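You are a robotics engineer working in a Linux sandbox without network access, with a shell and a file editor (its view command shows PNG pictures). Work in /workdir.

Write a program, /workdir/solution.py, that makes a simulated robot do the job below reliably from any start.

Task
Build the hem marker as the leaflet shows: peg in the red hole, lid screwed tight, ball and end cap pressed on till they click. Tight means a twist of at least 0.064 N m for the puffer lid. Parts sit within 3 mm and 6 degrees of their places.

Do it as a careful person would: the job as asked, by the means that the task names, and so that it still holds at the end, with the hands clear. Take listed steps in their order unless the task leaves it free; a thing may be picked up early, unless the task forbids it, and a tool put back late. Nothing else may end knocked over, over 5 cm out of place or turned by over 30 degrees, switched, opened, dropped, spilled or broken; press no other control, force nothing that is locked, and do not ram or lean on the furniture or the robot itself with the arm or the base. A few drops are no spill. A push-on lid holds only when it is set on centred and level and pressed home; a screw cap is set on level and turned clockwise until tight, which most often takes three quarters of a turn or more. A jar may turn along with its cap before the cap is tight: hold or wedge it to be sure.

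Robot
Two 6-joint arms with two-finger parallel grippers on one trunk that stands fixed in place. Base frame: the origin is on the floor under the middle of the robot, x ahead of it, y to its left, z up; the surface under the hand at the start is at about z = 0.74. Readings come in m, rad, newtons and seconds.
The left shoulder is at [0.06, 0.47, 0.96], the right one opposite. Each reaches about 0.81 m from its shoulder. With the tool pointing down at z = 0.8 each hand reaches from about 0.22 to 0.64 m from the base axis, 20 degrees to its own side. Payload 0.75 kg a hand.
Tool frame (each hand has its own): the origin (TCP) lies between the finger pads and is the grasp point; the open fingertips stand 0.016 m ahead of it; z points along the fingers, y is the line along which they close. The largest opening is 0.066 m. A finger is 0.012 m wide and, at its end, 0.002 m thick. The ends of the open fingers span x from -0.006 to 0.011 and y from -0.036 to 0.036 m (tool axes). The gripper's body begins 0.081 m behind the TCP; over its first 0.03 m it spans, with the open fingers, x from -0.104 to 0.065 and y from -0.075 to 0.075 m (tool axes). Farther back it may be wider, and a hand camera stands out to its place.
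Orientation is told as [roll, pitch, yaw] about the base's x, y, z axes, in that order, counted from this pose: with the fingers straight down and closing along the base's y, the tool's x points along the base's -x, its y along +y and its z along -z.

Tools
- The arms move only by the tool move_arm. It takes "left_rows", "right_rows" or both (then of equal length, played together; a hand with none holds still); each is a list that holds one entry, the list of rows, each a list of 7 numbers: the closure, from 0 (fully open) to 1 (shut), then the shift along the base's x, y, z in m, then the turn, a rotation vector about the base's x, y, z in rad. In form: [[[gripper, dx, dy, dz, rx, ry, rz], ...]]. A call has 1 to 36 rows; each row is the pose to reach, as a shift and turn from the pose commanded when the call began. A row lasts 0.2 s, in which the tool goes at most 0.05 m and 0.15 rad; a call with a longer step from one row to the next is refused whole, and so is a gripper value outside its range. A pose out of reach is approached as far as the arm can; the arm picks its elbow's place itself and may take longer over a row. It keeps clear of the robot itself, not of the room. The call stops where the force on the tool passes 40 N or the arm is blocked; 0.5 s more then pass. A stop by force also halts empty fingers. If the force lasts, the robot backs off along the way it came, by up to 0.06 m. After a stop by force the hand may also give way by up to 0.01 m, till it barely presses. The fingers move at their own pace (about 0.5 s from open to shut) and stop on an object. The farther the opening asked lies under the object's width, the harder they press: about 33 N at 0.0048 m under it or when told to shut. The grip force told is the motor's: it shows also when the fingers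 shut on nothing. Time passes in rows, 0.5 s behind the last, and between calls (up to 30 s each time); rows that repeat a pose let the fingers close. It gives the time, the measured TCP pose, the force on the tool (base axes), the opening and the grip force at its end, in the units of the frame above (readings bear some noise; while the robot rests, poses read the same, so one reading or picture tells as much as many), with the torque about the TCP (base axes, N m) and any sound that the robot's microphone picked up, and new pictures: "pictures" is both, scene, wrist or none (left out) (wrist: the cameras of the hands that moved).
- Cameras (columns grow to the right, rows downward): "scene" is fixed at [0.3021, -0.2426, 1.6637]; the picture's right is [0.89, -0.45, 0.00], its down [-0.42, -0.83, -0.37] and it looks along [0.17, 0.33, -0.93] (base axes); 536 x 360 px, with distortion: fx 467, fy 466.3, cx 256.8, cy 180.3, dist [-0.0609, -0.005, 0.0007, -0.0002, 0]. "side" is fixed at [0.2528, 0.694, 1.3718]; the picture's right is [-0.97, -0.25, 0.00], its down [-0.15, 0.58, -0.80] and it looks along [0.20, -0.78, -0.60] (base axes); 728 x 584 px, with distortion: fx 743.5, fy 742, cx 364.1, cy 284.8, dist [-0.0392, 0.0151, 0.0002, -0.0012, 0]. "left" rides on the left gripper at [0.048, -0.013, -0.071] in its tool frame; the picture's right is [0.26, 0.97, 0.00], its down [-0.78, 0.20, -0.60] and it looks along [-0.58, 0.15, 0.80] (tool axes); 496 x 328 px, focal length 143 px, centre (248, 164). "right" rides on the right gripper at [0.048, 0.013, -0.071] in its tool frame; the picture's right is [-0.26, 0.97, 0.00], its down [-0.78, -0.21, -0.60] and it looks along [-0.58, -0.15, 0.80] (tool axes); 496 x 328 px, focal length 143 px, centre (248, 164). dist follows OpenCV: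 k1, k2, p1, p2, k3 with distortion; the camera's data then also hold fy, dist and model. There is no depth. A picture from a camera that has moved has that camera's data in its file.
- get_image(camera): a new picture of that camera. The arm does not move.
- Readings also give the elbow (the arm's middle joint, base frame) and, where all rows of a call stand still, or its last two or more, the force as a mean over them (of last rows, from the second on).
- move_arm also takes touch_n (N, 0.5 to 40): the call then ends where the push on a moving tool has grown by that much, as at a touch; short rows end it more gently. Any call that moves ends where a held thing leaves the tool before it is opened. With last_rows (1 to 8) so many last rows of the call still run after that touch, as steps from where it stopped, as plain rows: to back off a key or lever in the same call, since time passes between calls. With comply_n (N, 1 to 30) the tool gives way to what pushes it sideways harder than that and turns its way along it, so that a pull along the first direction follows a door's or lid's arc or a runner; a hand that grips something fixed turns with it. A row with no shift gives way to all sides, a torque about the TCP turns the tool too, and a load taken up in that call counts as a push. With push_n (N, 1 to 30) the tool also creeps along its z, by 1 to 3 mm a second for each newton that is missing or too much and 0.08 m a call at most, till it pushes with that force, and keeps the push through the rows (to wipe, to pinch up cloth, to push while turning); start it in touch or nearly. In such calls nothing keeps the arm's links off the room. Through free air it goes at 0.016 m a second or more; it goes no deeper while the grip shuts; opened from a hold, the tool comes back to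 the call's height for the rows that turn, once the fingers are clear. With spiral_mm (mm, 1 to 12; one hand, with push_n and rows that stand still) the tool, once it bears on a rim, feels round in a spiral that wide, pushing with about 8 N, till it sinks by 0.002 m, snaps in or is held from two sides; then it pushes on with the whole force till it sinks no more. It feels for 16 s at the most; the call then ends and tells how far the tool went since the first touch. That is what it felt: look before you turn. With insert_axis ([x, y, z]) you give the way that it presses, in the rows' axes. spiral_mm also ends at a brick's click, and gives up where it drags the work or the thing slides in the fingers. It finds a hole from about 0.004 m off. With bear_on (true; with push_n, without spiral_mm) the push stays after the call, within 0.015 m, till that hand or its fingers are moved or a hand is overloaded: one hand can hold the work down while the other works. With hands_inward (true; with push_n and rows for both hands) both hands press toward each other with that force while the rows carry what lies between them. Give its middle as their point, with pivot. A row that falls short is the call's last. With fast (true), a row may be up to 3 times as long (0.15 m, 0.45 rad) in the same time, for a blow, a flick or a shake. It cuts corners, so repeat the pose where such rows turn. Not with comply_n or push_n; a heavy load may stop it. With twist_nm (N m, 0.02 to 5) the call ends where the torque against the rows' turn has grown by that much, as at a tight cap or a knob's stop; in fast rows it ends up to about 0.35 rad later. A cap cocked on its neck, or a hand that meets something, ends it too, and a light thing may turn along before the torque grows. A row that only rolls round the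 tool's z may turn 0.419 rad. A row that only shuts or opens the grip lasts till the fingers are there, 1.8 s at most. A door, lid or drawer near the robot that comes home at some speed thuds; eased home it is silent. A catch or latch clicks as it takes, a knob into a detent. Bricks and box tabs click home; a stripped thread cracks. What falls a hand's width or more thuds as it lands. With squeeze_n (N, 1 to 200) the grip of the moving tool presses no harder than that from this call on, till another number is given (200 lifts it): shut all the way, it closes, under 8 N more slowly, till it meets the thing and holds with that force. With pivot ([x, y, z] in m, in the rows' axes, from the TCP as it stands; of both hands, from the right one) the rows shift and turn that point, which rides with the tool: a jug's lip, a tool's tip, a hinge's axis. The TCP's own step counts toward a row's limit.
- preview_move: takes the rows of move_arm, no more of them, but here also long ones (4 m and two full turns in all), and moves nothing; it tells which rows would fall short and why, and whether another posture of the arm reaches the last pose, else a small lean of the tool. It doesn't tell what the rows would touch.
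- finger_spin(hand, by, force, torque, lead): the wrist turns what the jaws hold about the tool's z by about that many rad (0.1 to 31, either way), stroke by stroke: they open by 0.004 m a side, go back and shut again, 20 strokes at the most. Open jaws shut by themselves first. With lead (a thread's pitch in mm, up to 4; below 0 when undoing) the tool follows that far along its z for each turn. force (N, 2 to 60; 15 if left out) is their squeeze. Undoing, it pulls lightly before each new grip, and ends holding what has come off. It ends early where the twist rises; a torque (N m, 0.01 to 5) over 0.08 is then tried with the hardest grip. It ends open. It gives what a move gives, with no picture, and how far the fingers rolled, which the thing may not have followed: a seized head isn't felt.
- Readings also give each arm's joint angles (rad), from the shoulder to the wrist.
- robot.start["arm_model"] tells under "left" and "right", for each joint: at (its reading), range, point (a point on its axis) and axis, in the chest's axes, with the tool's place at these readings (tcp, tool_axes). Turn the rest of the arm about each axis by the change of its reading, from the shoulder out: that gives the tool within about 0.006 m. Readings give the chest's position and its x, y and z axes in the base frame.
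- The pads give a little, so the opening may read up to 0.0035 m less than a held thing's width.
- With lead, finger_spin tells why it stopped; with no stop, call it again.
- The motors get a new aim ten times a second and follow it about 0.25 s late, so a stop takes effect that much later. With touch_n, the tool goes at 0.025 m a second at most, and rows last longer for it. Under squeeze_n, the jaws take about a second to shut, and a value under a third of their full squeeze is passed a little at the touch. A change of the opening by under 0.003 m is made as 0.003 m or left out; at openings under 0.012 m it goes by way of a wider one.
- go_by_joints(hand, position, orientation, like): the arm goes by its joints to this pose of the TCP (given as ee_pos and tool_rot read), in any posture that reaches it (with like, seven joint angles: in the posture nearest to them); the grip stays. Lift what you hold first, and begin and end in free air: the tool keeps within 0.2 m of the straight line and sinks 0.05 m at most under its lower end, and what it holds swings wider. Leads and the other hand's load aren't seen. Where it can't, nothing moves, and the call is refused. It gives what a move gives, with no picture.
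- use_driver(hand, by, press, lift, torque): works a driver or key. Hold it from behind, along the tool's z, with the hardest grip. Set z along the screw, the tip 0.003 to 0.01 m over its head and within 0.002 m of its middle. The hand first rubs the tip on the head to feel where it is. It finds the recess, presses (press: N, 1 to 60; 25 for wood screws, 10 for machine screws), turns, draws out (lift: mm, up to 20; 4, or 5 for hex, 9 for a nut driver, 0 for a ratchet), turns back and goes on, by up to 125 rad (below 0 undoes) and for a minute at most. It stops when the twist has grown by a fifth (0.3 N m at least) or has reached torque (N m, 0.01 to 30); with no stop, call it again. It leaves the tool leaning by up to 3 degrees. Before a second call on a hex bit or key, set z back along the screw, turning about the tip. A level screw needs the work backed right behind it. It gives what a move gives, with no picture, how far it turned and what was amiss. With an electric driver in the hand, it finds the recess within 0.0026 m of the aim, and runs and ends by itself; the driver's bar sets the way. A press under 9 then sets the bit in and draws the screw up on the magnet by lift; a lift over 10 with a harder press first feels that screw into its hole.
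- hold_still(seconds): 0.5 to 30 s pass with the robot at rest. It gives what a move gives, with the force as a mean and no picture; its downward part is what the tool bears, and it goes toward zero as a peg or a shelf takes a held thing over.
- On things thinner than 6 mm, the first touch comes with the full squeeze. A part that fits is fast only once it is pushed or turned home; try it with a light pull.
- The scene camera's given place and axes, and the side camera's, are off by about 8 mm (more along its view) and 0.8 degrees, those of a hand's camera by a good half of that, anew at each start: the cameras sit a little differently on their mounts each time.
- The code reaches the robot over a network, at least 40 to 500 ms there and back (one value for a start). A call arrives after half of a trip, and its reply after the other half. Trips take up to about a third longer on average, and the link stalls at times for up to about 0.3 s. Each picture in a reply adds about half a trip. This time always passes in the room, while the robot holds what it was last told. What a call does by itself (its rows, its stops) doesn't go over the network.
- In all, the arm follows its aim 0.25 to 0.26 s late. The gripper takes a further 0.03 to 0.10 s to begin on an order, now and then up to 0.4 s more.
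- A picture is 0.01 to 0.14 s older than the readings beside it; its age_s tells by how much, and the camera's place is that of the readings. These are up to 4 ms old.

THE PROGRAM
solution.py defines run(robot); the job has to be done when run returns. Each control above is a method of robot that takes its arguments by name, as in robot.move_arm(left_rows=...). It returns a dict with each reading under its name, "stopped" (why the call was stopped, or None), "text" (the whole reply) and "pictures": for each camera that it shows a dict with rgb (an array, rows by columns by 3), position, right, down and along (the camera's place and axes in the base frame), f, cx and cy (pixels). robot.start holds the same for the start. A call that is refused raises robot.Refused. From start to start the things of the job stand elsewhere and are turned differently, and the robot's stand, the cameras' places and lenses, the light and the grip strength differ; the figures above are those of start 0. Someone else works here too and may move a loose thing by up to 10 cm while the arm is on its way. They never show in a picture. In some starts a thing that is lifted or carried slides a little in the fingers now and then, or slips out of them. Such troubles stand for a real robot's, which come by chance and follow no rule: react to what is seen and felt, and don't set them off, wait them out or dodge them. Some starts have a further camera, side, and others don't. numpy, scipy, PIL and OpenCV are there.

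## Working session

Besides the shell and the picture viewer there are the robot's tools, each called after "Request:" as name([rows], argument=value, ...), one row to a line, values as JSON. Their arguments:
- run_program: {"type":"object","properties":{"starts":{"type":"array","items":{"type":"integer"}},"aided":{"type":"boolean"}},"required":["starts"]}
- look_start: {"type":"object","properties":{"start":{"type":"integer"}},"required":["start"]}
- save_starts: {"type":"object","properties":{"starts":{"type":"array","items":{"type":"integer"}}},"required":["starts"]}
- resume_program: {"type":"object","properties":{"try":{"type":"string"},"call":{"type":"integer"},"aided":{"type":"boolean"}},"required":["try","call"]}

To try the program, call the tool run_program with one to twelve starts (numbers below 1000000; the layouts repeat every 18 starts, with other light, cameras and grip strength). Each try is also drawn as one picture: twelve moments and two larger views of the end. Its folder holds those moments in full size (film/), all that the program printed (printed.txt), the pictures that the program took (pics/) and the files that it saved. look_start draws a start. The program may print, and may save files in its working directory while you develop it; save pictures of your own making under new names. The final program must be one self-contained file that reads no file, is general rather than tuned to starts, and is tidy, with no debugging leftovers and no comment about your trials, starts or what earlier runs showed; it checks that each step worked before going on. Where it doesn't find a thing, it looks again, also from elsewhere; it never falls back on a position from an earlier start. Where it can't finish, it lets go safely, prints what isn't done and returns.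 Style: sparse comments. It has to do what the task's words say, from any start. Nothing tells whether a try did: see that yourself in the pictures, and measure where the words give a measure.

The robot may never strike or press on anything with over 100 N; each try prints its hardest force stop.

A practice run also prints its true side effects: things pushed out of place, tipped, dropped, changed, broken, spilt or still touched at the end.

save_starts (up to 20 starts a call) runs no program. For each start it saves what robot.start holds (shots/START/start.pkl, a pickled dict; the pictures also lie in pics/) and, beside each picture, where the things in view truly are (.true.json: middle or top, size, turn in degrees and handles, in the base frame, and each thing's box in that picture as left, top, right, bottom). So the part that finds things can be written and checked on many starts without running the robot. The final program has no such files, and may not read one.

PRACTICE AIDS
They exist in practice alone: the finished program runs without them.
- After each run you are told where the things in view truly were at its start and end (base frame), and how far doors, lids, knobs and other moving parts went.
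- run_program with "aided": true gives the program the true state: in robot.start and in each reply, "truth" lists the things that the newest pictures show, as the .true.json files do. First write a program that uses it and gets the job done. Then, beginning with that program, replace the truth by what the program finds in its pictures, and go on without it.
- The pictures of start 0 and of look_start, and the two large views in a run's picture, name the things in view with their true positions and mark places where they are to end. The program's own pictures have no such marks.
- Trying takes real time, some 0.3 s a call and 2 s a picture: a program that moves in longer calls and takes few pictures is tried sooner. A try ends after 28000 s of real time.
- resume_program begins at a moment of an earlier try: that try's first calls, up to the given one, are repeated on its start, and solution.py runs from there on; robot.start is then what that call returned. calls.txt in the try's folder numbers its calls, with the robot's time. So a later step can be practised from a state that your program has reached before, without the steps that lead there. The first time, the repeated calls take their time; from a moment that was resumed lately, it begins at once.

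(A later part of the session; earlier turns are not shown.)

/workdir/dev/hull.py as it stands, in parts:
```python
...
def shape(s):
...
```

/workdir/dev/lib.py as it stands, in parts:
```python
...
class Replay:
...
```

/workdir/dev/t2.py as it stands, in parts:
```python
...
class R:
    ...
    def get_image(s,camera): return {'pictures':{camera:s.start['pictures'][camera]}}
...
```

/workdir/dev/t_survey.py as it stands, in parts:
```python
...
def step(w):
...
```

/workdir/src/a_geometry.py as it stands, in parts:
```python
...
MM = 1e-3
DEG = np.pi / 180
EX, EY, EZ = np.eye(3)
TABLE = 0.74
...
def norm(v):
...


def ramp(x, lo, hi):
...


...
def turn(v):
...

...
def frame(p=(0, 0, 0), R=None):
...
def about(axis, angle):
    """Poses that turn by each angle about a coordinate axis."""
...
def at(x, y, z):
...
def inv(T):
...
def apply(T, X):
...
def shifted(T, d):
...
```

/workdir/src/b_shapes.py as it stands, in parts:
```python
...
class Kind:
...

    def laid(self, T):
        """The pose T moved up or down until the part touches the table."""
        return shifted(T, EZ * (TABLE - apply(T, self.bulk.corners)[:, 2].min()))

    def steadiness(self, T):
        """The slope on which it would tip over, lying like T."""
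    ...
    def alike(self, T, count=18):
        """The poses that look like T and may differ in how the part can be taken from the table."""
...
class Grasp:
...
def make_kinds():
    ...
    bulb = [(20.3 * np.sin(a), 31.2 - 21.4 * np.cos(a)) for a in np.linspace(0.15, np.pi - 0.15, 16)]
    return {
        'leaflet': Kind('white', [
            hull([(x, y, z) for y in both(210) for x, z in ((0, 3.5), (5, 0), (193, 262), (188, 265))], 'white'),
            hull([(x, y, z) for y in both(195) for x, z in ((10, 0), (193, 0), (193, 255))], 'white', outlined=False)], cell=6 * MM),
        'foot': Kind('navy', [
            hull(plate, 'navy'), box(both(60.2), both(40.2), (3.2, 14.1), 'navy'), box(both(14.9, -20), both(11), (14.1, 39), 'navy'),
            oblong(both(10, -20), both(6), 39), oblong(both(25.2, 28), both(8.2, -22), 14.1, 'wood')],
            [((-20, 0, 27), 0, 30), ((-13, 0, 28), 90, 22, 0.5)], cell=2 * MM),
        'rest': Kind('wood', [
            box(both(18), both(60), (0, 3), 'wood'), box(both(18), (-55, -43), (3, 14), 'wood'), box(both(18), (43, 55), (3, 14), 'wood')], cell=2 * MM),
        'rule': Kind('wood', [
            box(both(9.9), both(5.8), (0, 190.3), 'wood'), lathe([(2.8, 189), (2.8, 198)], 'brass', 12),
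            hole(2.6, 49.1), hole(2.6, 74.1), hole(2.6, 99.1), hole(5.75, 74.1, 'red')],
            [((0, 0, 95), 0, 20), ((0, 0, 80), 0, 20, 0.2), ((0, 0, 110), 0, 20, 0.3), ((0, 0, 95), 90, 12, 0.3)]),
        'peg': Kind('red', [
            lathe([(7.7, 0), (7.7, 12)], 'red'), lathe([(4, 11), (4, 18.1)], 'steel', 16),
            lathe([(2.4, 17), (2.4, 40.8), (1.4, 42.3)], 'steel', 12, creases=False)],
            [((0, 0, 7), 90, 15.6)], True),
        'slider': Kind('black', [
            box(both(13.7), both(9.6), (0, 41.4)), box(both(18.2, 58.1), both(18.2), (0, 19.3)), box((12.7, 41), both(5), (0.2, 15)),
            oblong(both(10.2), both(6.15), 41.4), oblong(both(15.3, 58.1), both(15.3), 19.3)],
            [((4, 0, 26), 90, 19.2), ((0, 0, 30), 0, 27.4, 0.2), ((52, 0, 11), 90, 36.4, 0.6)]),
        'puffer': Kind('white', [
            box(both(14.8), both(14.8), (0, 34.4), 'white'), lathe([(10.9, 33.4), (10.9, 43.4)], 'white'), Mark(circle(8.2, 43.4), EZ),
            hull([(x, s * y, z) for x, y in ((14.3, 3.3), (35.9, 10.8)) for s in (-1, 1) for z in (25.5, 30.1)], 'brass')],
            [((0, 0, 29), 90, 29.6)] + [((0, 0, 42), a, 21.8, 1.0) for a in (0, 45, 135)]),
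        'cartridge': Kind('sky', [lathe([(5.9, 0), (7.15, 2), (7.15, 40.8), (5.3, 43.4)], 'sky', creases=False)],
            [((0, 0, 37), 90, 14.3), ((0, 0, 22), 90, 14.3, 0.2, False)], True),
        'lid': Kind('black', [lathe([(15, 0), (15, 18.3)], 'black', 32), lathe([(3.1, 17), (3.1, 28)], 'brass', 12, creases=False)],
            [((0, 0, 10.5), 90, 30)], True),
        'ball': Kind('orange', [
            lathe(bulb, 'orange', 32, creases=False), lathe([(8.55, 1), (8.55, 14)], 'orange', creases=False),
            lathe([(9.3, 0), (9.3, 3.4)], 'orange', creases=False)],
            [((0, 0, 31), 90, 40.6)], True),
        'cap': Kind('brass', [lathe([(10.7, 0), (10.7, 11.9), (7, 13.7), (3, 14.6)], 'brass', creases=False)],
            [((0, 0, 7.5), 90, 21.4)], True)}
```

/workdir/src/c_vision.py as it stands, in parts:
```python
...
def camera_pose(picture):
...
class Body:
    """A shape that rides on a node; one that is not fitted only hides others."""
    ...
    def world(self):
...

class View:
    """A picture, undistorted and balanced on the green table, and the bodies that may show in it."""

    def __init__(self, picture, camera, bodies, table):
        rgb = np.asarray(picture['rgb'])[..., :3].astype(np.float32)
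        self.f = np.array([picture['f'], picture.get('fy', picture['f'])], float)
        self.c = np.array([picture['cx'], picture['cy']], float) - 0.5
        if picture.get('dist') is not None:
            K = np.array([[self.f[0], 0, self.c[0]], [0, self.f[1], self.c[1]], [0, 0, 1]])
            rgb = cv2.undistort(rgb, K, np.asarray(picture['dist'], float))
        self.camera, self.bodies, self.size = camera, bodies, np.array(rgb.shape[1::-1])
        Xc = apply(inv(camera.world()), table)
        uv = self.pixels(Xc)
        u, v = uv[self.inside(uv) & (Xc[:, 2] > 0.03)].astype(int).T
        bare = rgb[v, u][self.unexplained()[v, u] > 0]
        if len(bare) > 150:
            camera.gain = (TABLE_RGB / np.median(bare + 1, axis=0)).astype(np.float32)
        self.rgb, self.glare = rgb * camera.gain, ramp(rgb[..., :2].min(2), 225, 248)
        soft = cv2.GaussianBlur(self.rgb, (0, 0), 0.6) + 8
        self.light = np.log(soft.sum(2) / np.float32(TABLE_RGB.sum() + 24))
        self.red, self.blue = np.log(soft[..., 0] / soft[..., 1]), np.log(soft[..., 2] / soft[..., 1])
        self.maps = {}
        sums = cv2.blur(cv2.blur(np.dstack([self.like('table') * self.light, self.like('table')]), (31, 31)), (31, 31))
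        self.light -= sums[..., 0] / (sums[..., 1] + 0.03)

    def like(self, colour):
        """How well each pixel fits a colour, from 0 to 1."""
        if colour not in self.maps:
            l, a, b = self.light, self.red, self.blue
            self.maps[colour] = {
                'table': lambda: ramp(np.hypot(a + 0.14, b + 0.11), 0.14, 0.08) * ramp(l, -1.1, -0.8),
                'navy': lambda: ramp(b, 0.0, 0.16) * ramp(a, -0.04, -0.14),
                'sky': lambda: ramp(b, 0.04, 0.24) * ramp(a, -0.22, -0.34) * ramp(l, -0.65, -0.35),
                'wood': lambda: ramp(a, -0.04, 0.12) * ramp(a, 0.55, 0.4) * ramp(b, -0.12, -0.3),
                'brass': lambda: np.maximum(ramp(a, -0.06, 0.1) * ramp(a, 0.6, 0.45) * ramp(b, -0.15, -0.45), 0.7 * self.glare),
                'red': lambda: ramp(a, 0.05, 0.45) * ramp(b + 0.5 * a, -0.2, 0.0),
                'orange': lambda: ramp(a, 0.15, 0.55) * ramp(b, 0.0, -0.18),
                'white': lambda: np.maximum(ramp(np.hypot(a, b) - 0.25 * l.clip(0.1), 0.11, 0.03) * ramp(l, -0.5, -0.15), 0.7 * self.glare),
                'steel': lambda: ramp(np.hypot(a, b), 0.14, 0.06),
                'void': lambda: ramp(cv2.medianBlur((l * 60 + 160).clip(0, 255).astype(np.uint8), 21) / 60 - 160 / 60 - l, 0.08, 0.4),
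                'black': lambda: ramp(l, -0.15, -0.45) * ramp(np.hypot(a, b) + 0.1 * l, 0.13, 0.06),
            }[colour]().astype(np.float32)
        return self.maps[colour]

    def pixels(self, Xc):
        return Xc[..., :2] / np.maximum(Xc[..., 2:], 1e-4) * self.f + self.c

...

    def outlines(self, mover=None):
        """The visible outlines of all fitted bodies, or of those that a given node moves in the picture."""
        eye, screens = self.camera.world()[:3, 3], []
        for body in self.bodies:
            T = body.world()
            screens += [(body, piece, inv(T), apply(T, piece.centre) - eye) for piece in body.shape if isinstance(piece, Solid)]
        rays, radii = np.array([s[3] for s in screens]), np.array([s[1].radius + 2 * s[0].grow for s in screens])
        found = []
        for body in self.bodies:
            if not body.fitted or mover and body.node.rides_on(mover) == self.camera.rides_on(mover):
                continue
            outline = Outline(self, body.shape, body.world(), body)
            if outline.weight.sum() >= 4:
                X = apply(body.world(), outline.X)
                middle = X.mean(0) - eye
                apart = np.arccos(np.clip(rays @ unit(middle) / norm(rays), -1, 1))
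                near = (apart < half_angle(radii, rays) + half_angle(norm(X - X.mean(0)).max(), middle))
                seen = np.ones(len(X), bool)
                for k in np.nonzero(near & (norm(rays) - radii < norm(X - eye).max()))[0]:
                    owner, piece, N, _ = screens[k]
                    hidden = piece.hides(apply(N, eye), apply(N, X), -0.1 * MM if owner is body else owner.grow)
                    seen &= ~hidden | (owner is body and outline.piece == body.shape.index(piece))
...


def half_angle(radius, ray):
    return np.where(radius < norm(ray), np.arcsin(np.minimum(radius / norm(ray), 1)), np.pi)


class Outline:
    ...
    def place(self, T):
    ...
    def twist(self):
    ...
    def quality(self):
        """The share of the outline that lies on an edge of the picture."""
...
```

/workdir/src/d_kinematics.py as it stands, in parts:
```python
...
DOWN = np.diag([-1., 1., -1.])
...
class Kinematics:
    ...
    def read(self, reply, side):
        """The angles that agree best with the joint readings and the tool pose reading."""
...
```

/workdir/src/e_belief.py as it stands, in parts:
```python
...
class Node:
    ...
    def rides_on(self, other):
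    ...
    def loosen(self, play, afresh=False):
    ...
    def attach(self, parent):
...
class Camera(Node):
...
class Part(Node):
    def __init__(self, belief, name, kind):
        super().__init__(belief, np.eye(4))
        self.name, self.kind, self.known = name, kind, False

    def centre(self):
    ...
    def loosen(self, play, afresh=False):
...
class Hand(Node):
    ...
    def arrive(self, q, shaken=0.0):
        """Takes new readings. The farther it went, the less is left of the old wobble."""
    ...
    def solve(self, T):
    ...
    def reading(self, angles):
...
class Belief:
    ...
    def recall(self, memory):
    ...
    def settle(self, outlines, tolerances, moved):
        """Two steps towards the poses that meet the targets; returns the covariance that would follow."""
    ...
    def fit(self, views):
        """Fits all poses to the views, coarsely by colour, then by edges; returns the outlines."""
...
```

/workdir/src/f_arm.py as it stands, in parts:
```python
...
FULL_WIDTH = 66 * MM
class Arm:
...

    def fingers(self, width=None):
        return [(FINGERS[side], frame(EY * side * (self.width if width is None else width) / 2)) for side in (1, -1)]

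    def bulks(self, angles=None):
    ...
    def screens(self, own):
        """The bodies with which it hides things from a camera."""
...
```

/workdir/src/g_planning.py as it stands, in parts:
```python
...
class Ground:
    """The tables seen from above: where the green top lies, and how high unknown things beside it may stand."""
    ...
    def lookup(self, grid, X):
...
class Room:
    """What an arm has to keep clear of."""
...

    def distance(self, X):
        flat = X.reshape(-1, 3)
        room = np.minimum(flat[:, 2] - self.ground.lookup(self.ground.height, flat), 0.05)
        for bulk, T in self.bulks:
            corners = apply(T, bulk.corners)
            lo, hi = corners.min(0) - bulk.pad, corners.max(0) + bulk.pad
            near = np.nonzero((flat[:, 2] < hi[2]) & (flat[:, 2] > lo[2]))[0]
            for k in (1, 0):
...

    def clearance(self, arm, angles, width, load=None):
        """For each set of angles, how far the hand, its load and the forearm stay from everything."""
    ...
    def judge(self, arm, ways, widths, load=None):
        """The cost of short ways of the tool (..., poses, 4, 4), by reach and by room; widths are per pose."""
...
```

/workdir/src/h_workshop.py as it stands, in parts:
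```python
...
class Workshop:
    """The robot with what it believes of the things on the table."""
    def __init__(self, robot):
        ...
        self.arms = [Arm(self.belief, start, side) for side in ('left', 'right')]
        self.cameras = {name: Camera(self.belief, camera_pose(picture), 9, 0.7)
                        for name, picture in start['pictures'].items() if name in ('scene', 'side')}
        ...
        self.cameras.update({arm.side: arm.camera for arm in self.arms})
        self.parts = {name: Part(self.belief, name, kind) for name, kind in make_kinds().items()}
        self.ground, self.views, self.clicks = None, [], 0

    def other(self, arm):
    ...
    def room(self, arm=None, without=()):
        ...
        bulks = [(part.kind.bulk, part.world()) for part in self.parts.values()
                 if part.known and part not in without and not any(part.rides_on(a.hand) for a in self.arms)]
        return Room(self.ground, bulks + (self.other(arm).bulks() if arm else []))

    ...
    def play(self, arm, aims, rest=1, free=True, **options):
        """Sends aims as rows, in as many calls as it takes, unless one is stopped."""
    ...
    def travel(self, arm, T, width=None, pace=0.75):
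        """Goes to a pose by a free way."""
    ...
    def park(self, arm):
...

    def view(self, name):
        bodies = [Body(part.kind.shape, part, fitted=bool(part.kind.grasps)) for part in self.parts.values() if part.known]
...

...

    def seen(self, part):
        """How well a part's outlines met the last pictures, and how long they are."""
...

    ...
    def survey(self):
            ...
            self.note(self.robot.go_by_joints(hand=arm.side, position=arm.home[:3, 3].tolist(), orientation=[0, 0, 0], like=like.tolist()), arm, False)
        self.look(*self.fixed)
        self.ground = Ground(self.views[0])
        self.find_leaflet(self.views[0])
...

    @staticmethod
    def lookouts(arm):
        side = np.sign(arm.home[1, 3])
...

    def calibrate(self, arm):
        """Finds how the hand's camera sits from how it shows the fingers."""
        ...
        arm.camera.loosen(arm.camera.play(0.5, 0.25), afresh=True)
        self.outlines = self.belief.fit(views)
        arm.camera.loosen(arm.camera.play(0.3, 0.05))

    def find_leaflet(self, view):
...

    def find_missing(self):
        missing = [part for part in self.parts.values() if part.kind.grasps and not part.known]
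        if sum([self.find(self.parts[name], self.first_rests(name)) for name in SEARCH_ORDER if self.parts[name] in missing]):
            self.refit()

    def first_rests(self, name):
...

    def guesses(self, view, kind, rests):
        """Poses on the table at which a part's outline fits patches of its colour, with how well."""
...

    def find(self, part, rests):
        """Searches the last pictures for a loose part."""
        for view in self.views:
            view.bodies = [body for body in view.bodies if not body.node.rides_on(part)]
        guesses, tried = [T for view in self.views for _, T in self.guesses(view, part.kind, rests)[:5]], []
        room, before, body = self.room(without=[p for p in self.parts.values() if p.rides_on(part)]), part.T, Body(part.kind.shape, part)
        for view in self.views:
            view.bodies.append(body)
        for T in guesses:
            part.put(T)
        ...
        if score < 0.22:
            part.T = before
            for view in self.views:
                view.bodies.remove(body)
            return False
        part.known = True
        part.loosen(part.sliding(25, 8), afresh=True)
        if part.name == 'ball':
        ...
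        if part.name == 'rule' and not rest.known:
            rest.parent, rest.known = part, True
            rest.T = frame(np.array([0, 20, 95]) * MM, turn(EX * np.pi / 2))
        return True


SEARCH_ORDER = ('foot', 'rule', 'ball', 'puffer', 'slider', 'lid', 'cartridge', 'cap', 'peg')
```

View /workdir/v/a.png

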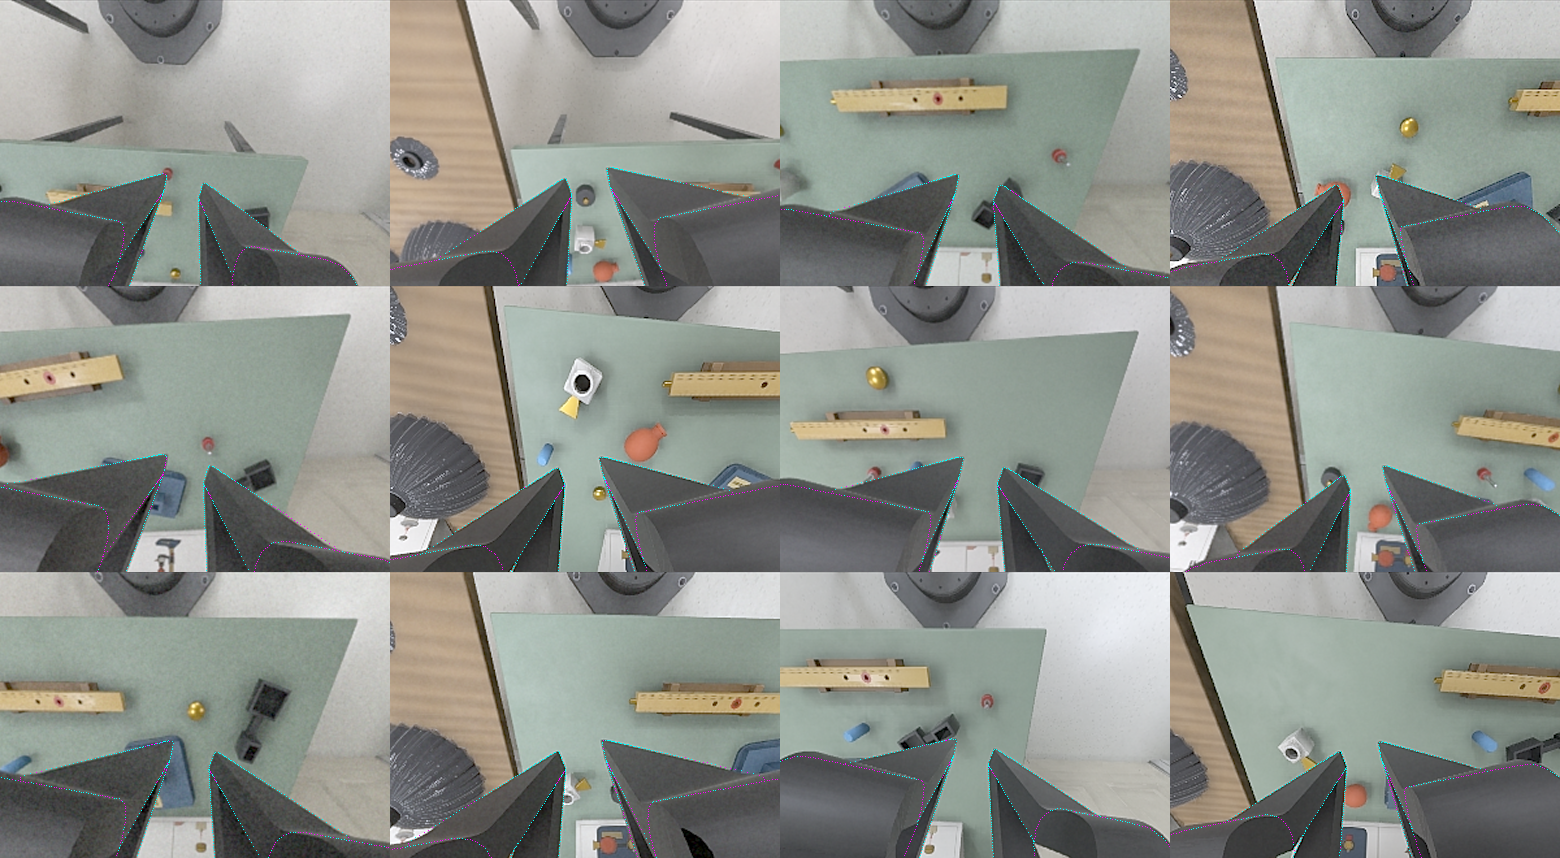

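```bash
cd /workdir && python3 - <<'E'
p='src/h_workshop.py'; s=open(p).read()
a=s.index("        self.cameras = {name"); b=s.index("        self.parts = {name")
s=s[:a]+"""        self.cameras = {arm.side: arm.camera for arm in self.arms}
        self.cameras['scene'] = Camera(self.belief, camera_pose(start['pictures']['scene']), 9, 0.7)
        self.lenses = start['pictures']
"""+s[b:]
a=s.index("    def view(self, name):"); b=s.index("    def seen(self, part):")
s=s[:a]+'''    def bodies(self, camera):
        found = [Body(part.kind.shape, part, fitted=bool(part.kind.grasps)) for part in self.parts.values() if part.placed()]
        return found + [body for arm in self.arms for body in arm.screens(arm.camera is camera)]

    def view(self, name):
        table = self.ground.GRID[self.ground.green][::7] if self.ground else Ground.GRID[95:140:2, 175:275:2].reshape(-1, 3)
        return View(self.robot.get_image(camera=name)['pictures'][name], self.cameras[name], self.bodies(self.cameras[name]), table)

    def look(self, *names):
        """Corrects the belief by new pictures, and searches them for what is not where it was."""
        self.views = [self.view(name) for name in names]
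        memory = self.belief.memory()
        self.refit()
        lost = [part for part in self.loose() if part.known and self.seen(part)[0] < 0.55 and self.seen(part)[1] > part.kind.bulk.radius * 600]
        if lost:
            self.belief.recall(memory)
            for part in lost:
                part.known = False
            self.refit()
        self.find_missing()

    def loose(self):
        return [self.parts[name] for name in SEARCH_ORDER if not self.parts[name].parent]

    def refit(self):
        for view in self.views:
            view.bodies = self.bodies(view.camera)
        self.outlines = self.belief.fit(self.views)

'''+s[b:]
a=s.index("        self.look(*self.fixed)\n        self.ground"); b=s.index("    @staticmethod\n    def lookouts")
s=s[:a]+'''        self.views = [self.view('scene')]
        self.ground = Ground(self.views[0])
        self.find_leaflet(self.views[0])
        self.find_missing()
        for arm in self.arms:
            for k, T in enumerate(self.lookouts(arm)[:2]):
                self.travel(arm, T)
                if k == 0:
                    self.calibrate(arm)
                self.look(arm.side)
            self.park(arm)
        self.look('scene')
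        self.ground = Ground(self.views[0])
        self.find_leaflet(self.views[0])

'''+s[b:]
s=s.replace("""        self.outlines = self.belief.fit(views)
        arm.camera.loosen(arm.camera.play(0.3, 0.05))
""","""        holes = [outline.quality() for outline in self.belief.fit(views) if isinstance(outline.shape[0], Mark)]
        arm.camera.loosen(arm.camera.play((0.3, 0.3, 0.4 if sum(holes) > 3.5 else 3), 0.05, arm.camera.world()[:3, :3]))
""")
a=s.index("    def find_missing(self):"); b=s.index("    def guesses(self")
s=s[:a]+'''    def find_missing(self):
        if sum([self.find(part, part.lying) for part in self.loose() if not part.known]):
            self.refit()

'''+s[b:]
s=s.replace("""        for view in self.views:
            view.bodies = [body for body in view.bodies if not body.node.rides_on(part)]
""","""        for view in self.views:
            view.bodies = self.bodies(view.camera)
""")
s=s.replace("""        room, before, body = self.room(without=[p for p in self.parts.values() if p.rides_on(part)]), part.T, Body(part.kind.shape, part)
        for view in self.views:
            view.bodies.append(body)
""","""        room, before, part.known = self.room(), part.T, True
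        for view in self.views:
            view.bodies = self.bodies(view.camera)
""")
s=s.replace("""            part.T = before
            for view in self.views:
                view.bodies.remove(body)
            return False
        part.known = True
""","""            part.T, part.known = before, False
            return False
""")
s=s.replace("if part.known and part not in without and not any(part.rides_on(a.hand) for a in self.arms)]","if part.placed() and part not in without and not any(part.rides_on(a.hand) for a in self.arms)]")
s=s.replace("""            rest.parent, rest.known = part, True
            rest.T = frame(np.array([0, 20, 95]) * MM, turn(EX * np.pi / 2))
""","""            rest.parent, rest.known = part, True
            rest.T = frame(np.array([0, 20, 95]) * MM, turn(EX * np.pi / 2))
""")
s=s.replace("""        self.ground, self.views, self.clicks""","""        rule, ball = self.parts['rule'], self.parts['ball']
        rule.lying = [shifted(max(rule.kind.rests, key=lambda T: -T[2, 1]), EZ * 14 * MM)]
        ball.lying = [min(ball.kind.rests, key=lambda T: abs(T[2, 2] - 0.3))]
        self.ground, self.views, self.clicks""")
open(p,'w').write(s)

p='src/e_belief.py'; s=open(p).read()
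s=s.replace("""        self.name, self.kind, self.known = name, kind, False
""","""        self.name, self.kind, self.known, self.lying = name, kind, False, kind.rests[:1]

    def placed(self):
        return self.known and (not isinstance(self.parent, Part) or self.parent.placed())
""")
open(p,'w').write(s)

p='src/c_vision.py'; s=open(p).read()
a=s.index("class View:"); b=s.index("    def like(self, colour):"); c=s.index("    def pixels(self, Xc):"); d=s.index("def half_angle")
view,like,sight=s[a:b],s[b:c],s[c:d]
view=view.replace('class View:\n    """A picture, undistorted and balanced on the green table, and the bodies that may show in it."""','class View(Sight):\n    """A picture, undistorted and balanced on the green table."""')
view=view.replace("""        self.f = np.array([picture['f'], picture.get('fy', picture['f'])], float)
        self.c = np.array([picture['cx'], picture['cy']], float) - 0.5
""","").replace("        self.camera, self.bodies, self.size = camera, bodies, np.array(rgb.shape[1::-1])\n","").replace("        rgb = np.asarray(picture","        super().__init__(picture, camera, bodies)\n        rgb = np.asarray(picture")
sight='''class Sight:
    """How bodies should show in a camera."""

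    def __init__(self, picture, camera, bodies):
        self.f = np.array([picture['f'], picture.get('fy', picture['f'])], float)
        self.c = np.array([picture['cx'], picture['cy']], float) - 0.5
        self.camera, self.bodies, self.size = camera, bodies, np.array(np.shape(picture['rgb'])[1::-1])

'''+sight
s=s[:a]+sight+view+like+"\n"+s[d:]
open(p,'w').write(s)
E
cat > src/i_choices.py <<'E'


# ---------------------------------------------------------------- choosing grasps and places

REGRASP = 2.5


class Mate:
    """A part's place on its host, and how deep it goes from where its tip enters."""

    def __init__(self, name, host, home, depth, tip=0, drop=0, stroke=0):
        self.name, self.host, self.home, self.stroke = name, host, home, stroke * DEG
        self.depth, self.drop, self.tip, self.way = depth * MM, drop * MM, EZ * tip * MM, EZ if tip else -EZ

    def pose(self, out):
        return self.home @ frame(-self.way * out)


MATES = [Mate('rule', 'foot', at(-20, 0, 4), 35),
         Mate('peg', 'rule', at(0, -23.9, 74.1) @ about(0, -np.pi / 2), 24.2, tip=42.3),
         Mate('slider', 'rule', at(0, 0, 78.1), 112.2),
         Mate('puffer', 'slider', at(58.1, 0, 3), 16.3),
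         Mate('cartridge', 'puffer', at(0, 0, 3), 40.4, drop=7),
         Mate('lid', 'puffer', at(0, 0, 34.5), 9, stroke=60),
         Mate('ball', 'lid', at(0, 0, 18.3), 9.7),
         Mate('cap', 'rule', at(0, 0, 190.3), 7.7)]


def opening(width):
    return np.minimum(width + 14 * MM, FULL_WIDTH)


def tools_of(grasps):
    return np.array([g.T for g in grasps]), np.array([g.width for g in grasps]), np.array([g.cost for g in grasps])


class Planner(Workshop):
    def pick_costs(self, arm, part, poses, grasps):
        """The cost of taking up or setting down a part, for each pose and grasp."""
        local, width, extra = tools_of(grasps)
        G = poses[..., None, :, :] @ local
        level = np.abs(G[..., 2, 1]) < 0.2
        cost, G = np.full(level.shape, np.inf), G[level]
        ways = np.stack([G, G @ at(0, 0, -45), G @ at(0, 0, -20), shifted(G, EZ * 0.03)], 1)
        cost[level] = self.room(without=[part]).judge(arm, ways, np.broadcast_to(opening(width), level.shape)[level][:, None])
        return cost + extra

    def fit_costs(self, arm, mate, grasps):
        """The cost of fitting a part, for each turn about its axis and grasp; and the turns."""
        part, host = self.parts[mate.name], self.parts[mate.host].world()
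        local, width, extra = tools_of(grasps)
        spins = about(2, np.arange(0, 360, 15 if part.kind.round else 360) * DEG)
        G = spins[:, None] @ local
        last = host @ mate.pose(mate.drop)
        ways = [last @ G, last @ G @ at(0, 0, -40), host @ mate.pose(mate.depth + 0.02) @ G, host @ mate.pose(mate.depth / 2 + mate.drop) @ G]
        ways += [last @ about(2, way * mate.stroke / 2) @ G for way in (1, -1) if mate.stroke]
        cost = self.room(without=[part]).judge(arm, np.stack(ways, 2), (width + 9 * MM)[:, None])
        lean = np.arccos(np.clip(local[:, :3, 2] @ mate.way, -1, 1))
        return cost + extra + np.where([g.fits for g in grasps], 0.4 * lean, np.inf), spins

    def places(self, part):
        """Free places on the table for a part, in groups of poses that look alike, with the cost of each."""
        kind, room, rng, found = part.kind, self.room(without=[part]), np.random.default_rng(0), []
        spots = self.ground.GRID[(self.ground.inset > 0.035) & (self.ground.GRID[..., 0] < 0.58)]
        rests = [T for T in kind.rests if kind.steadiness(T) > 0.25 or kind.round and abs(T[2, 2]) < 0.5]
        for rest in rests[:1] if part.name == 'foot' else rests:
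            wanted, poses, costs = 12000 // (len(kind.alike(rest)) * len(kind.grasps) * len(rests)), [], []
            centred = shifted(rest, -apply(rest, kind.bulk.centre) * (1, 1, 0) - EZ * TABLE)
            for spot in rng.normal((0.42, 0.0), (0.09, 0.16), (1500, 2)):
                T = frame(spots[np.argmin(norm(spots[:, :2] - spot))]) @ about(2, rng.uniform(0, 2 * np.pi)) @ centred
                X = apply(T, kind.skin) * (1, 1, 0) + EZ * TABLE
                free = min(room.beside(X + EZ * 0.008).min(), self.ground.lookup(self.ground.inset, X).min() - 0.012)
                if free > 0.012:
                    poses.append(kind.alike(T))
                    costs.append(ramp(free, 0.025, 0.012) + ramp(kind.steadiness(rest), 0.5, 0.1))
                if len(poses) == wanted:
                    break
            if poses:
                found.append((np.array(poses), np.array(costs)))
        return found

    def prospects(self, part, fits, worth):
        """For each place, the cost of going on from there, and for each arm and grasp that of finishing."""
        places = self.places(part)
        if not places:
            return [], fits
        handle = {arm: np.vstack([self.pick_costs(arm, part, poses, part.kind.grasps).min(1) for poses, _ in places]) for arm in self.arms}
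        groups, setting = [group for poses, _ in places for group in poses], np.concatenate([costs for _, costs in places])
        stay = np.array([worth(group[0]) for group in groups])
        for _ in range(3):
            value = REGRASP + setting + np.min([stay] + [(handle[arm] + fits[arm]).min(1) for arm in self.arms], axis=0)
            fits = {arm: np.minimum(fits[arm], (handle[arm] + value[:, None]).min(0)) for arm in self.arms}
        return [(group, cost) for group, cost in zip(groups, value) if np.isfinite(cost)], fits

    def choose_pick(self, part, mate):
        """The best arm, pose and grasp to begin with, and the places where the part might be put on the way."""
        grasps, poses = part.kind.grasps, part.kind.alike(part.world())
        picks = {arm: self.pick_costs(arm, part, poses, grasps) for arm in self.arms}
        fits = {arm: self.fit_costs(arm, mate, grasps)[0].min(0) if mate else np.full(len(grasps), np.inf) for arm in self.arms}
        places = None
        if min((picks[arm] + fits[arm]).min() for arm in self.arms) > REGRASP + 1.5:
            places, fits = self.prospects(part, fits, (lambda T: np.inf) if mate else site_cost)
        arm = min(self.arms, key=lambda arm: (picks[arm] + fits[arm]).min())
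        total = picks[arm] + fits[arm]
        k, g = np.unravel_index(total.argmin(), total.shape)
        return total.min(), arm, poses[k], grasps[g], places

    def choose_place(self, arm, places):
        """The best place for what an arm holds, and its cost."""
        options = [(np.inf, None)]
        for size in {len(group) for group, _ in places}:
            groups, values = map(np.array, zip(*[place for place in places if len(place[0]) == size]))
            total = self.pick_costs(arm, arm.held, groups, [arm.hold()])[..., 0] + values[:, None]
            options.append((total.min(), groups[np.unravel_index(total.argmin(), total.shape)]))
        return min(options, key=lambda option: option[0])

    def choose_lookout(self, arm, mate, spin):
        """A pose from which the other hand best sees how a held part stands to its host."""
        eye, part, host, memory = self.other(arm), arm.held, self.parts[mate.host], self.belief.memory()
        tools = [host.world() @ mate.pose(out) @ spin @ inv(part.T) for out in (mate.depth + 2 * MM, mate.depth + 0.02, mate.drop)]
        angles = arm.hand.solve(np.array(tools + [tools[-1] @ at(0, 0, -40)]))[0]
        site = apply(host.world() @ mate.pose(mate.depth), mate.tip)
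        room = Room(self.ground, self.room().bulks + [bulk for q in angles for bulk in arm.bulks(q)])
        rng = np.random.default_rng(0)
        yaw, lean, roll = rng.uniform((-np.pi, 0, -np.pi), (np.pi, 1.7, np.pi), (3000, 3)).T
        aside = about(2, np.zeros(3000))
        aside[:, :3, 3] = -rng.uniform((-0.06, -0.03, 0.02), (0.055, 0.03, 0.1), (3000, 3))
        poses = frame(site) @ about(2, yaw) @ about(1, -lean) @ frame(R=DOWN) @ about(2, roll) @ aside
        stances, strain = eye.strain(poses)
        poses, stances, strain = (v[strain < 1.2] for v in (poses, stances, strain))
        free = room.clearance(eye, stances, FULL_WIDTH) > 12 * MM
        arm.hand.arrive(arm.hand.reading(angles[0]))
        for node in (part, host):
            node.loosen(node.play(1.5, 1.5))
        start, options = self.belief.memory(), [(np.inf, None)]
        for T, q, cost in list(zip(poses[free], stances[free], strain[free]))[:45]:
            eye.hand.arrive(eye.hand.reading(q))
            outlines = [o for a in self.arms for o in Sight(self.lenses[a.side], a.camera, self.bodies(a.camera)).outlines(only=(part, host))]
            for outline in outlines:
                outline.trust = outline.weight * np.where(outline.rim, 1, 0.3)
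            G = part.twist(site) - host.twist(site)
            cover = self.belief.settle(outlines, [9] * len(outlines), np.zeros(len(self.belief.cover)))
            options.append((np.log(np.diag(G @ cover @ G.T) @ (1, 1, 1, 3e-4, 3e-4, 3e-4)) + 0.3 * cost, T))
            self.belief.recall(start)
        self.belief.recall(memory)
        return min(options, key=lambda option: option[0])[1]


def site_cost(T):
    """How awkward it is to build on a foot that stands like T."""
    return 0.0
E
python3 - <<'E'
p='/workdir/src/g_planning.py'; s=open(p).read()
s=s.replace("""    def distance(self, X):
        flat = X.reshape(-1, 3)
        room = np.minimum(flat[:, 2] - self.ground.lookup(self.ground.height, flat), 0.05)
""","""    def distance(self, X):
        return np.minimum(X[..., 2] - self.ground.lookup(self.ground.height, X), self.beside(X))

    def beside(self, X):
        flat = X.reshape(-1, 3)
        room = np.full(len(flat), 0.05)
""")
open(p,'w').write(s)
p='/workdir/src/c_vision.py'; s=open(p).read()
s=s.replace("def outlines(self, mover=None):","def outlines(self, mover=None, only=None):")
s=s.replace("if not body.fitted or mover and body","if not body.fitted or only and body.node not in only or mover and body")
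open(p,'w').write(s)
p='/workdir/src/f_arm.py'; s=open(p).read()
s=s.replace("""    def fingers(self, width=None):""","""    def hold(self):
        \"\"\"The grasp as it turned out.\"\"\"
        return Grasp(inv(self.held.T), self.grasp.width, self.grasp.point, 0.0, self.grasp.fits)

    def fingers(self, width=None):""")
open(p,'w').write(s)
p='/workdir/src/b_shapes.py'; s=open(p).read()
s=s.replace("[((-20, 0, 27), 0, 30), ((-13, 0, 28), 90, 22, 0.5)]","[((-20, 0, 27), 0, 30)]")
s=s.replace("[((0, 0, 7.5), 90, 21.4)]","[((0, 0, 8.5), 90, 21.4)]")
open(p,'w').write(s)
E
cd dev && cat > t4.py <<'E'
from t_survey import *
def setup(i=3):
    w=Workshop.__new__(Planner); Planner.__init__(w,Replay(f'012_start{i}')); step(w)
    w.views=[w.view('scene')]; w.ground=Ground(w.views[0]); w.find_leaflet(w.views[0]); w.find_missing(); return w
if __name__=='__main__':
    w=setup(); P=w.parts
    for n,p in P.items():
        if p.kind.grasps: print(n,len(p.kind.grasps),[(T[2,:3].round(2).tolist(),round(p.kind.steadiness(T),2)) for T in p.kind.rests])
    for m in MATES:
        t=time.process_time(); part=P[m.name]
        c,arm,T,g,places=w.choose_pick(part,m); G=T@g.T
        f={a.side:w.fit_costs(a,m,part.kind.grasps)[0].min().round(1) for a in w.arms}
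        print(m.name,'%.1f'%c,arm.side,'z',G[:3,2],'pt',g.point*1e3,'places',places and len(places),f,'%.1fs'%(time.process_time()-t))
        if m.name=='rule': P['rest'].attach(None)
        part.parent=P[m.host]; part.T=m.home
E
python3 t4.py
```

```text
foot 44 [([0.0, 0.0, 1.0], np.float64(6.02)), ([-0.0, 0.65, -0.76], np.float64(0.31)), ([0.0, -0.65, -0.76], np.float64(0.31)), ([-0.36, 0.0, -0.93], np.float64(0.56))]
rule 378 [([0.0, 0.0, 1.0], np.float64(0.07)), ([1.0, 0.0, 0.0], np.float64(1.84)), ([0.0, 1.0, 0.0], np.float64(3.84)), ([0.0, -1.0, 0.0], np.float64(3.84)), ([-1.0, 0.0, 0.0], np.float64(1.84)), ([-0.0, -0.0, -1.0], np.float64(0.03))]
peg 64 [([0.0, 0.0, 1.0], np.float64(0.74)), ([-1.0, 0.0, 0.0], np.float64(0.16)), ([-0.0, -0.0, -1.0], np.float64(0.04))]
slider 295 [([0.0, 0.0, 1.0], np.float64(1.2)), ([1.0, 0.0, 0.0], np.float64(0.26)), ([0.16, 0.99, 0.0], np.float64(0.64)), ([0.16, -0.99, 0.0], np.float64(0.64)), ([-1.0, 0.0, 0.0], np.float64(0.17)), ([-0.33, 0.0, -0.94], np.float64(0.65))]
puffer 143 [([0.0, 0.0, 1.0], np.float64(0.79)), ([-0.77, 0.0, 0.64], np.float64(0.36)), ([1.0, 0.0, 0.0], np.float64(1.04)), ([0.0, 1.0, 0.0], np.float64(1.06)), ([0.0, -1.0, 0.0], np.float64(1.06)), ([-0.47, 0.0, -0.88], np.float64(0.09)), ([-0.4, -0.23, -0.89], np.float64(0.06)), ([-0.4, 0.23, -0.89], np.float64(0.06)), ([-0.0, -0.0, -1.0], np.float64(0.42))]
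cartridge 128 [([0.0, 0.0, 1.0], np.float64(0.28)), ([-1.0, 0.0, 0.0], np.float64(0.48)), ([-0.0, -0.0, -1.0], np.float64(0.25))]
lid 64 [([0.0, 0.0, 1.0], np.float64(1.59)), ([-1.0, 0.0, 0.0], np.float64(0.18)), ([-0.63, 0.0, -0.78], np.float64(0.13)), ([-0.0, -0.0, -1.0], np.float64(0.17))]
ball 64 [([0.0, 0.0, 1.0], np.float64(0.33)), ([-0.94, 0.0, 0.35], np.float64(0.04)), ([-0.98, 0.0, 0.18], np.float64(0.02)), ([-0.44, 0.0, -0.9], np.float64(0.01)), ([-0.25, 0.0, -0.97], np.float64(0.04)), ([-0.0, -0.0, -1.0], np.float64(0.13))]
cap 64 [([0.0, 0.0, 1.0], np.float64(1.48)), ([-1.0, 0.0, 0.0], np.float64(0.19)), ([-0.0, -0.0, -1.0], np.float64(0.41))]
rule 2.4 right z [ 0.01  0.5  -0.87] pt [ 0.  0. 95.] places None {'left': np.float64(0.5), 'right': np.float64(1.0)} 0.2s
peg inf left z [-0.  0. -1.] pt [0. 0. 7.] places 42 {'left': np.float64(0.7), 'right': np.float64(0.8)} 1.1s
slider 1.2 left z [-0.24 -0.83 -0.5 ] pt [ 0.  0. 30.] places None {'left': np.float64(0.8), 'right': np.float64(0.8)} 0.1s
puffer 6.0 left z [ 0.07 -0.4  -0.91] pt [ 0.  0. 29.] places 54 {'left': np.float64(2.9), 'right': np.float64(0.7)} 1.0s
cartridge inf left z [ 0.  0. -1.] pt [ 0.  0. 37.] places [] {'left': np.float64(inf), 'right': np.float64(inf)} 1.1s
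lid inf left z [-0.  0. -1.] pt [ 0.   0.  10.5] places [] {'left': np.float64(inf), 'right': np.float64(inf)} 1.1s
ball inf left z [ 0.89 -0.31 -0.34] pt [ 0.  0. 31.] places 64 {'left': np.float64(1.0), 'right': np.float64(0.3)} 1.4s
cap 2.3 left z [-0.14 -0.73 -0.67] pt [0.  0.  8.5] places None {'left': np.float64(0.5), 'right': np.float64(0.6)} 0.4s
```

```bash
cd /workdir && python3 - <<'E'
p='src/b_shapes.py'; s=open(p).read()
s=s.replace("[((0, 0, 7), 90, 15.6)]","[((0, 0, 8.5), 90, 15.6)]").replace("((0, 0, 37), 90, 14.3)","((0, 0, 38), 90, 14.3)")
open(p,'w').write(s)
p='src/i_choices.py'; s=open(p).read()
s=s.replace("drop=7","drop=12")
s=s.replace("""        rests = [T for T in kind.rests if kind.steadiness(T) > 0.25 or kind.round and abs(T[2, 2]) < 0.5]
        for rest in rests[:1] if part.name == 'foot' else rests:
""","""        rests = [kind.rest(up) for up in SETTINGS.get(part.name, [EZ])]
        for rest in rests:
""")
s=s.replace("REGRASP = 2.5\n","REGRASP = 2.5\nSETTINGS = {'rule': [-EY, EY], 'peg': [EZ, -EX], 'ball': [EZ, (-1, 0, 0.35)]}\n")
open(p,'w').write(s)
p='src/b_shapes.py'; s=open(p).read()
s=s.replace("""    def laid(self, T):""","""    def rest(self, up):
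        return max(self.rests, key=lambda T: T[2, :3] @ up)

    def laid(self, T):""")
open(p,'w').write(s)
p='src/h_workshop.py'; s=open(p).read()
s=s.replace("[shifted(max(rule.kind.rests, key=lambda T: -T[2, 1]), EZ * 14 * MM)]","[shifted(rule.kind.rest(-EY), EZ * 14 * MM)]").replace("[min(ball.kind.rests, key=lambda T: abs(T[2, 2] - 0.3))]","[ball.kind.rest((-1, 0, 0.35))]")
open(p,'w').write(s)
E
cd dev && cat > t.py <<'E'
from t4 import *
w=setup(); P=w.parts
b=P['ball']; print(b.world()); arm=w.arms[1]
G_=b.kind.alike(b.world())[:,None]@tools_of(b.kind.grasps)[0]; G_=G_.reshape(-1,4,4)
q,c=arm.strain(G_); ok=np.isfinite(c); print(G_[ok][:,2,1], w.room(without=[b]).clearance(arm,q[ok],0.054)*1e3)
P['rest'].attach(None)
for m in MATES:
    part=P[m.name]
    if m.name=='lid':
        local=tools_of(part.kind.grasps)[0]; sp=about(2,np.arange(24)*15*DEG); G_=(P['puffer'].world()@m.home@sp[:,None]@local)
        q,c=arm.strain(G_); cl=np.full(c.shape,-9.); ok=np.isfinite(c); cl[ok]=w.room(without=[part]).clearance(arm,q[ok],0.039)*1e3
        print(P['foot'].world())
        for g in range(len(local)):
            if cl[:,g].max()>0 and part.kind.grasps[g].cost==0: print(local[g,:3,2].round(1),local[g,2,0].round(1),cl[:,g].round().astype(int))
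    part.parent=P[m.host]; part.T=m.home
E
python3 t.py
```

```text
[[-0.32 -0.33 -0.89  0.55]
 [ 0.1  -0.95  0.31 -0.14]
 [-0.94  0.01  0.34  0.75]
 [ 0.    0.    0.    1.  ]]
[ 0.  0. -0. -0.  0.  0. -0. -0.  0.  0. -0. -0.  0.  0. -0. -0.  0.  0. -0. -0.  0.  0. -0. -0.  0.  0. -0. -0. -0. -0.  0.  0. -0. -0.  0.  0.] [-16.51 -18.19 -47.45 -49.13   4.18   1.56 -14.11 -16.74  15.2   11.74  -3.8   -5.6   15.43  11.3   15.48  11.35  15.93  11.3   15.97  11.34  16.69  11.77  16.7   11.78  17.37
  12.37  17.37  12.37 -47.45 -49.13 -16.51 -18.19 -79.04 -79.71 -35.82 -36.49]
[[-0.07  1.   -0.    0.52]
 [-1.   -0.07 -0.   -0.01]
 [-0.    0.    1.    0.74]
 [ 0.    0.    0.    1.  ]]
[-0.4  0.  -0.9] 0.4 [ 4 -9 -9 -9 -9 -9 -9 -9 -9 -9 -9 -9 -9 -9 -9 -9 -9 -9 -4  3  3 -9  1  3]
[-0.4  0.  -0.9] -0.4 [ 4 -9 -9 -9 -9 -9 -9 -9 -9 -9 -9 -9 -9 -9 -9 -9 -9 -9 -2  2  3  0  1  3]
[-0.6  0.  -0.8] 0.6 [ 4  3 -9 -9 -9 -9 -9 -9 -9 -9 -9 -9 -9 -9 -9 -9 -9 -9  3  3  1 -9  1  4]
[-0.6  0.  -0.8] -0.6 [ 4  3 -9 -9 -9 -9 -9 -9 -9 -9 -9 -9 -9 -9 -9 -9 -9 -9  2  3  1  0  1  4]
[-0.7  0.  -0.7] 0.7 [ 5  3 -9 -9 -9 -9 -9 -9 -9 -9 -9 -9 -9 -9 -9 -9 -9  1  5  3  1 -9  2  3]
[-0.7  0.  -0.7] -0.7 [ 4  3 -9 -9 -9 -9 -9 -9 -9 -9 -9 -9 -9 -9 -9 -9 -9 -1  4  3  0 -9  1  4]
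[-0.9  0.  -0.5] 0.9 [ 5  3 -9 -9 -9 -9 -9 -9 -9 -9 -9 -9 -9 -9 -9 -9 -9  3  5  3  1  3  1  3]
[-0.9  0.  -0.5] -0.9 [ 5  3 -9 -9 -9 -9 -9 -9 -9 -9 -9 -9 -9 -9 -9 -9 -9  3  5  3  1 -9  1  3]
[-1.   0.  -0.3] 1.0 [ 5  3 -9 -9 -9 -9 -9 -9 -9 -9 -9 -9 -9 -9 -9 -9 -9  4  5  3  3 -9  3  4]
[-1.   0.  -0.3] -1.0 [ 5  3 -9 -9 -9 -9 -9 -9 -9 -9 -9 -9 -9 -9 -9 -9 -9  4  5  3  3 -9  3  4]
[-1.   0.  -0.1] 1.0 [ 6  3 -9 -9 -9 -9 -9 -9 -9 -9 -9 -9 -9 -9 -9 -9 -9  3  6  2  1 -9 -1  3]
[-1.   0.  -0.1] -1.0 [ 6  5 -9 -9 -9 -9 -9 -9 -9 -9 -9 -9 -9 -9 -9 -9 -9  5  6  5  5 -9  5  5]
[-1.   0.   0.1] 1.0 [-18 -19  -9  -9  -9  -9  -9  -9  -9  -9  -9  -9  -9  -9  -9  -9  -9  -9   0  -1  -2  -9  -2 -16]
[-1.   0.   0.1] -1.0 [ 7  5 -9 -9 -9 -9 -9 -9 -9 -9 -9 -9 -9 -9 -9 -9 -9 -9  7  3  1 -9  1  5]
[-1.   0.   0.3] -1.0 [-1 -9 -9 -9 -9 -9 -9 -9 -9 -9 -9 -9 -9 -9 -9 -9 -9 -9  3  0 -4 -9 -1 -7]
```

```bash
cd /workdir && sed -i 's/\[((0, 0, 10.5), 90, 30)\]/[((0, 0, 12.5), 90, 30)]/' src/b_shapes.py && cd dev && cat > t.py <<'E'
from t4 import *
w=setup(); P=w.parts
b=P['ball']; arm=w.arms[1]
c=w.pick_costs(arm,b,b.kind.alike(b.world()),b.kind.grasps)
for g,cc in zip(b.kind.grasps,c.T):
    if np.isfinite(cc).any(): print(g.T[:3,2],cc)
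E
python3 t.py; python3 t4.py | tail -8
```

```text
[-0.21  0.   -0.98] [1.3 inf]
[-0.41  0.   -0.91] [0.24  inf]
[-0.41  0.   -0.91] [0.05  inf]
[-0.59  0.   -0.81] [0.22  inf]
[-0.59  0.   -0.81] [0.03  inf]
[-0.59  0.   -0.81] [0.22  inf]
[-0.59  0.   -0.81] [0.03  inf]
[-0.74  0.   -0.67] [0.28  inf]
[-0.74  0.   -0.67] [0.1 inf]
[-0.74  0.   -0.67] [0.25  inf]
[-0.74  0.   -0.67] [0.07  inf]
[-0.87  0.   -0.5 ] [0.86  inf]
[-0.87  0.   -0.5 ] [0.69  inf]
[-0.87  0.   -0.5 ] [0.73  inf]
[-0.87  0.   -0.5 ] [0.56  inf]
[-0.95  0.   -0.31] [2.2 inf]
[-0.95  0.   -0.31] [2.12  inf]
[-0.95  0.   -0.31] [1.92  inf]
rule 2.4 right z [ 0.01  0.5  -0.87] pt [ 0.  0. 95.] places None {'left': np.float64(0.5), 'right': np.float64(1.0)} 0.2s
peg inf left z [-0.  0. -1.] pt [0.  0.  8.5] places 42 {'left': np.float64(1.2), 'right': np.float64(1.3)} 1.2s
slider 1.2 left z [-0.24 -0.83 -0.5 ] pt [ 0.  0. 30.] places None {'left': np.float64(0.8), 'right': np.float64(0.8)} 0.1s
puffer 3.6 left z [ 0.1  -0.58 -0.81] pt [ 0.  0. 29.] places 83 {'left': np.float64(2.9), 'right': np.float64(0.7)} 1.7s
cartridge 1.8 right z [ 0.69  0.28 -0.67] pt [ 0.  0. 38.] places None {'left': np.float64(1.4), 'right': np.float64(1.2)} 0.5s
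lid inf left z [-0.  0. -1.] pt [ 0.   0.  12.5] places [] {'left': np.float64(inf), 'right': np.float64(inf)} 1.1s
ball inf left z [ 0.89 -0.31 -0.34] pt [ 0.  0. 31.] places 51 {'left': np.float64(1.0), 'right': np.float64(0.3)} 1.3s
cap 2.3 left z [-0.14 -0.73 -0.67] pt [0.  0.  8.5] places None {'left': np.float64(0.5), 'right': np.float64(0.6)} 0.3s
```

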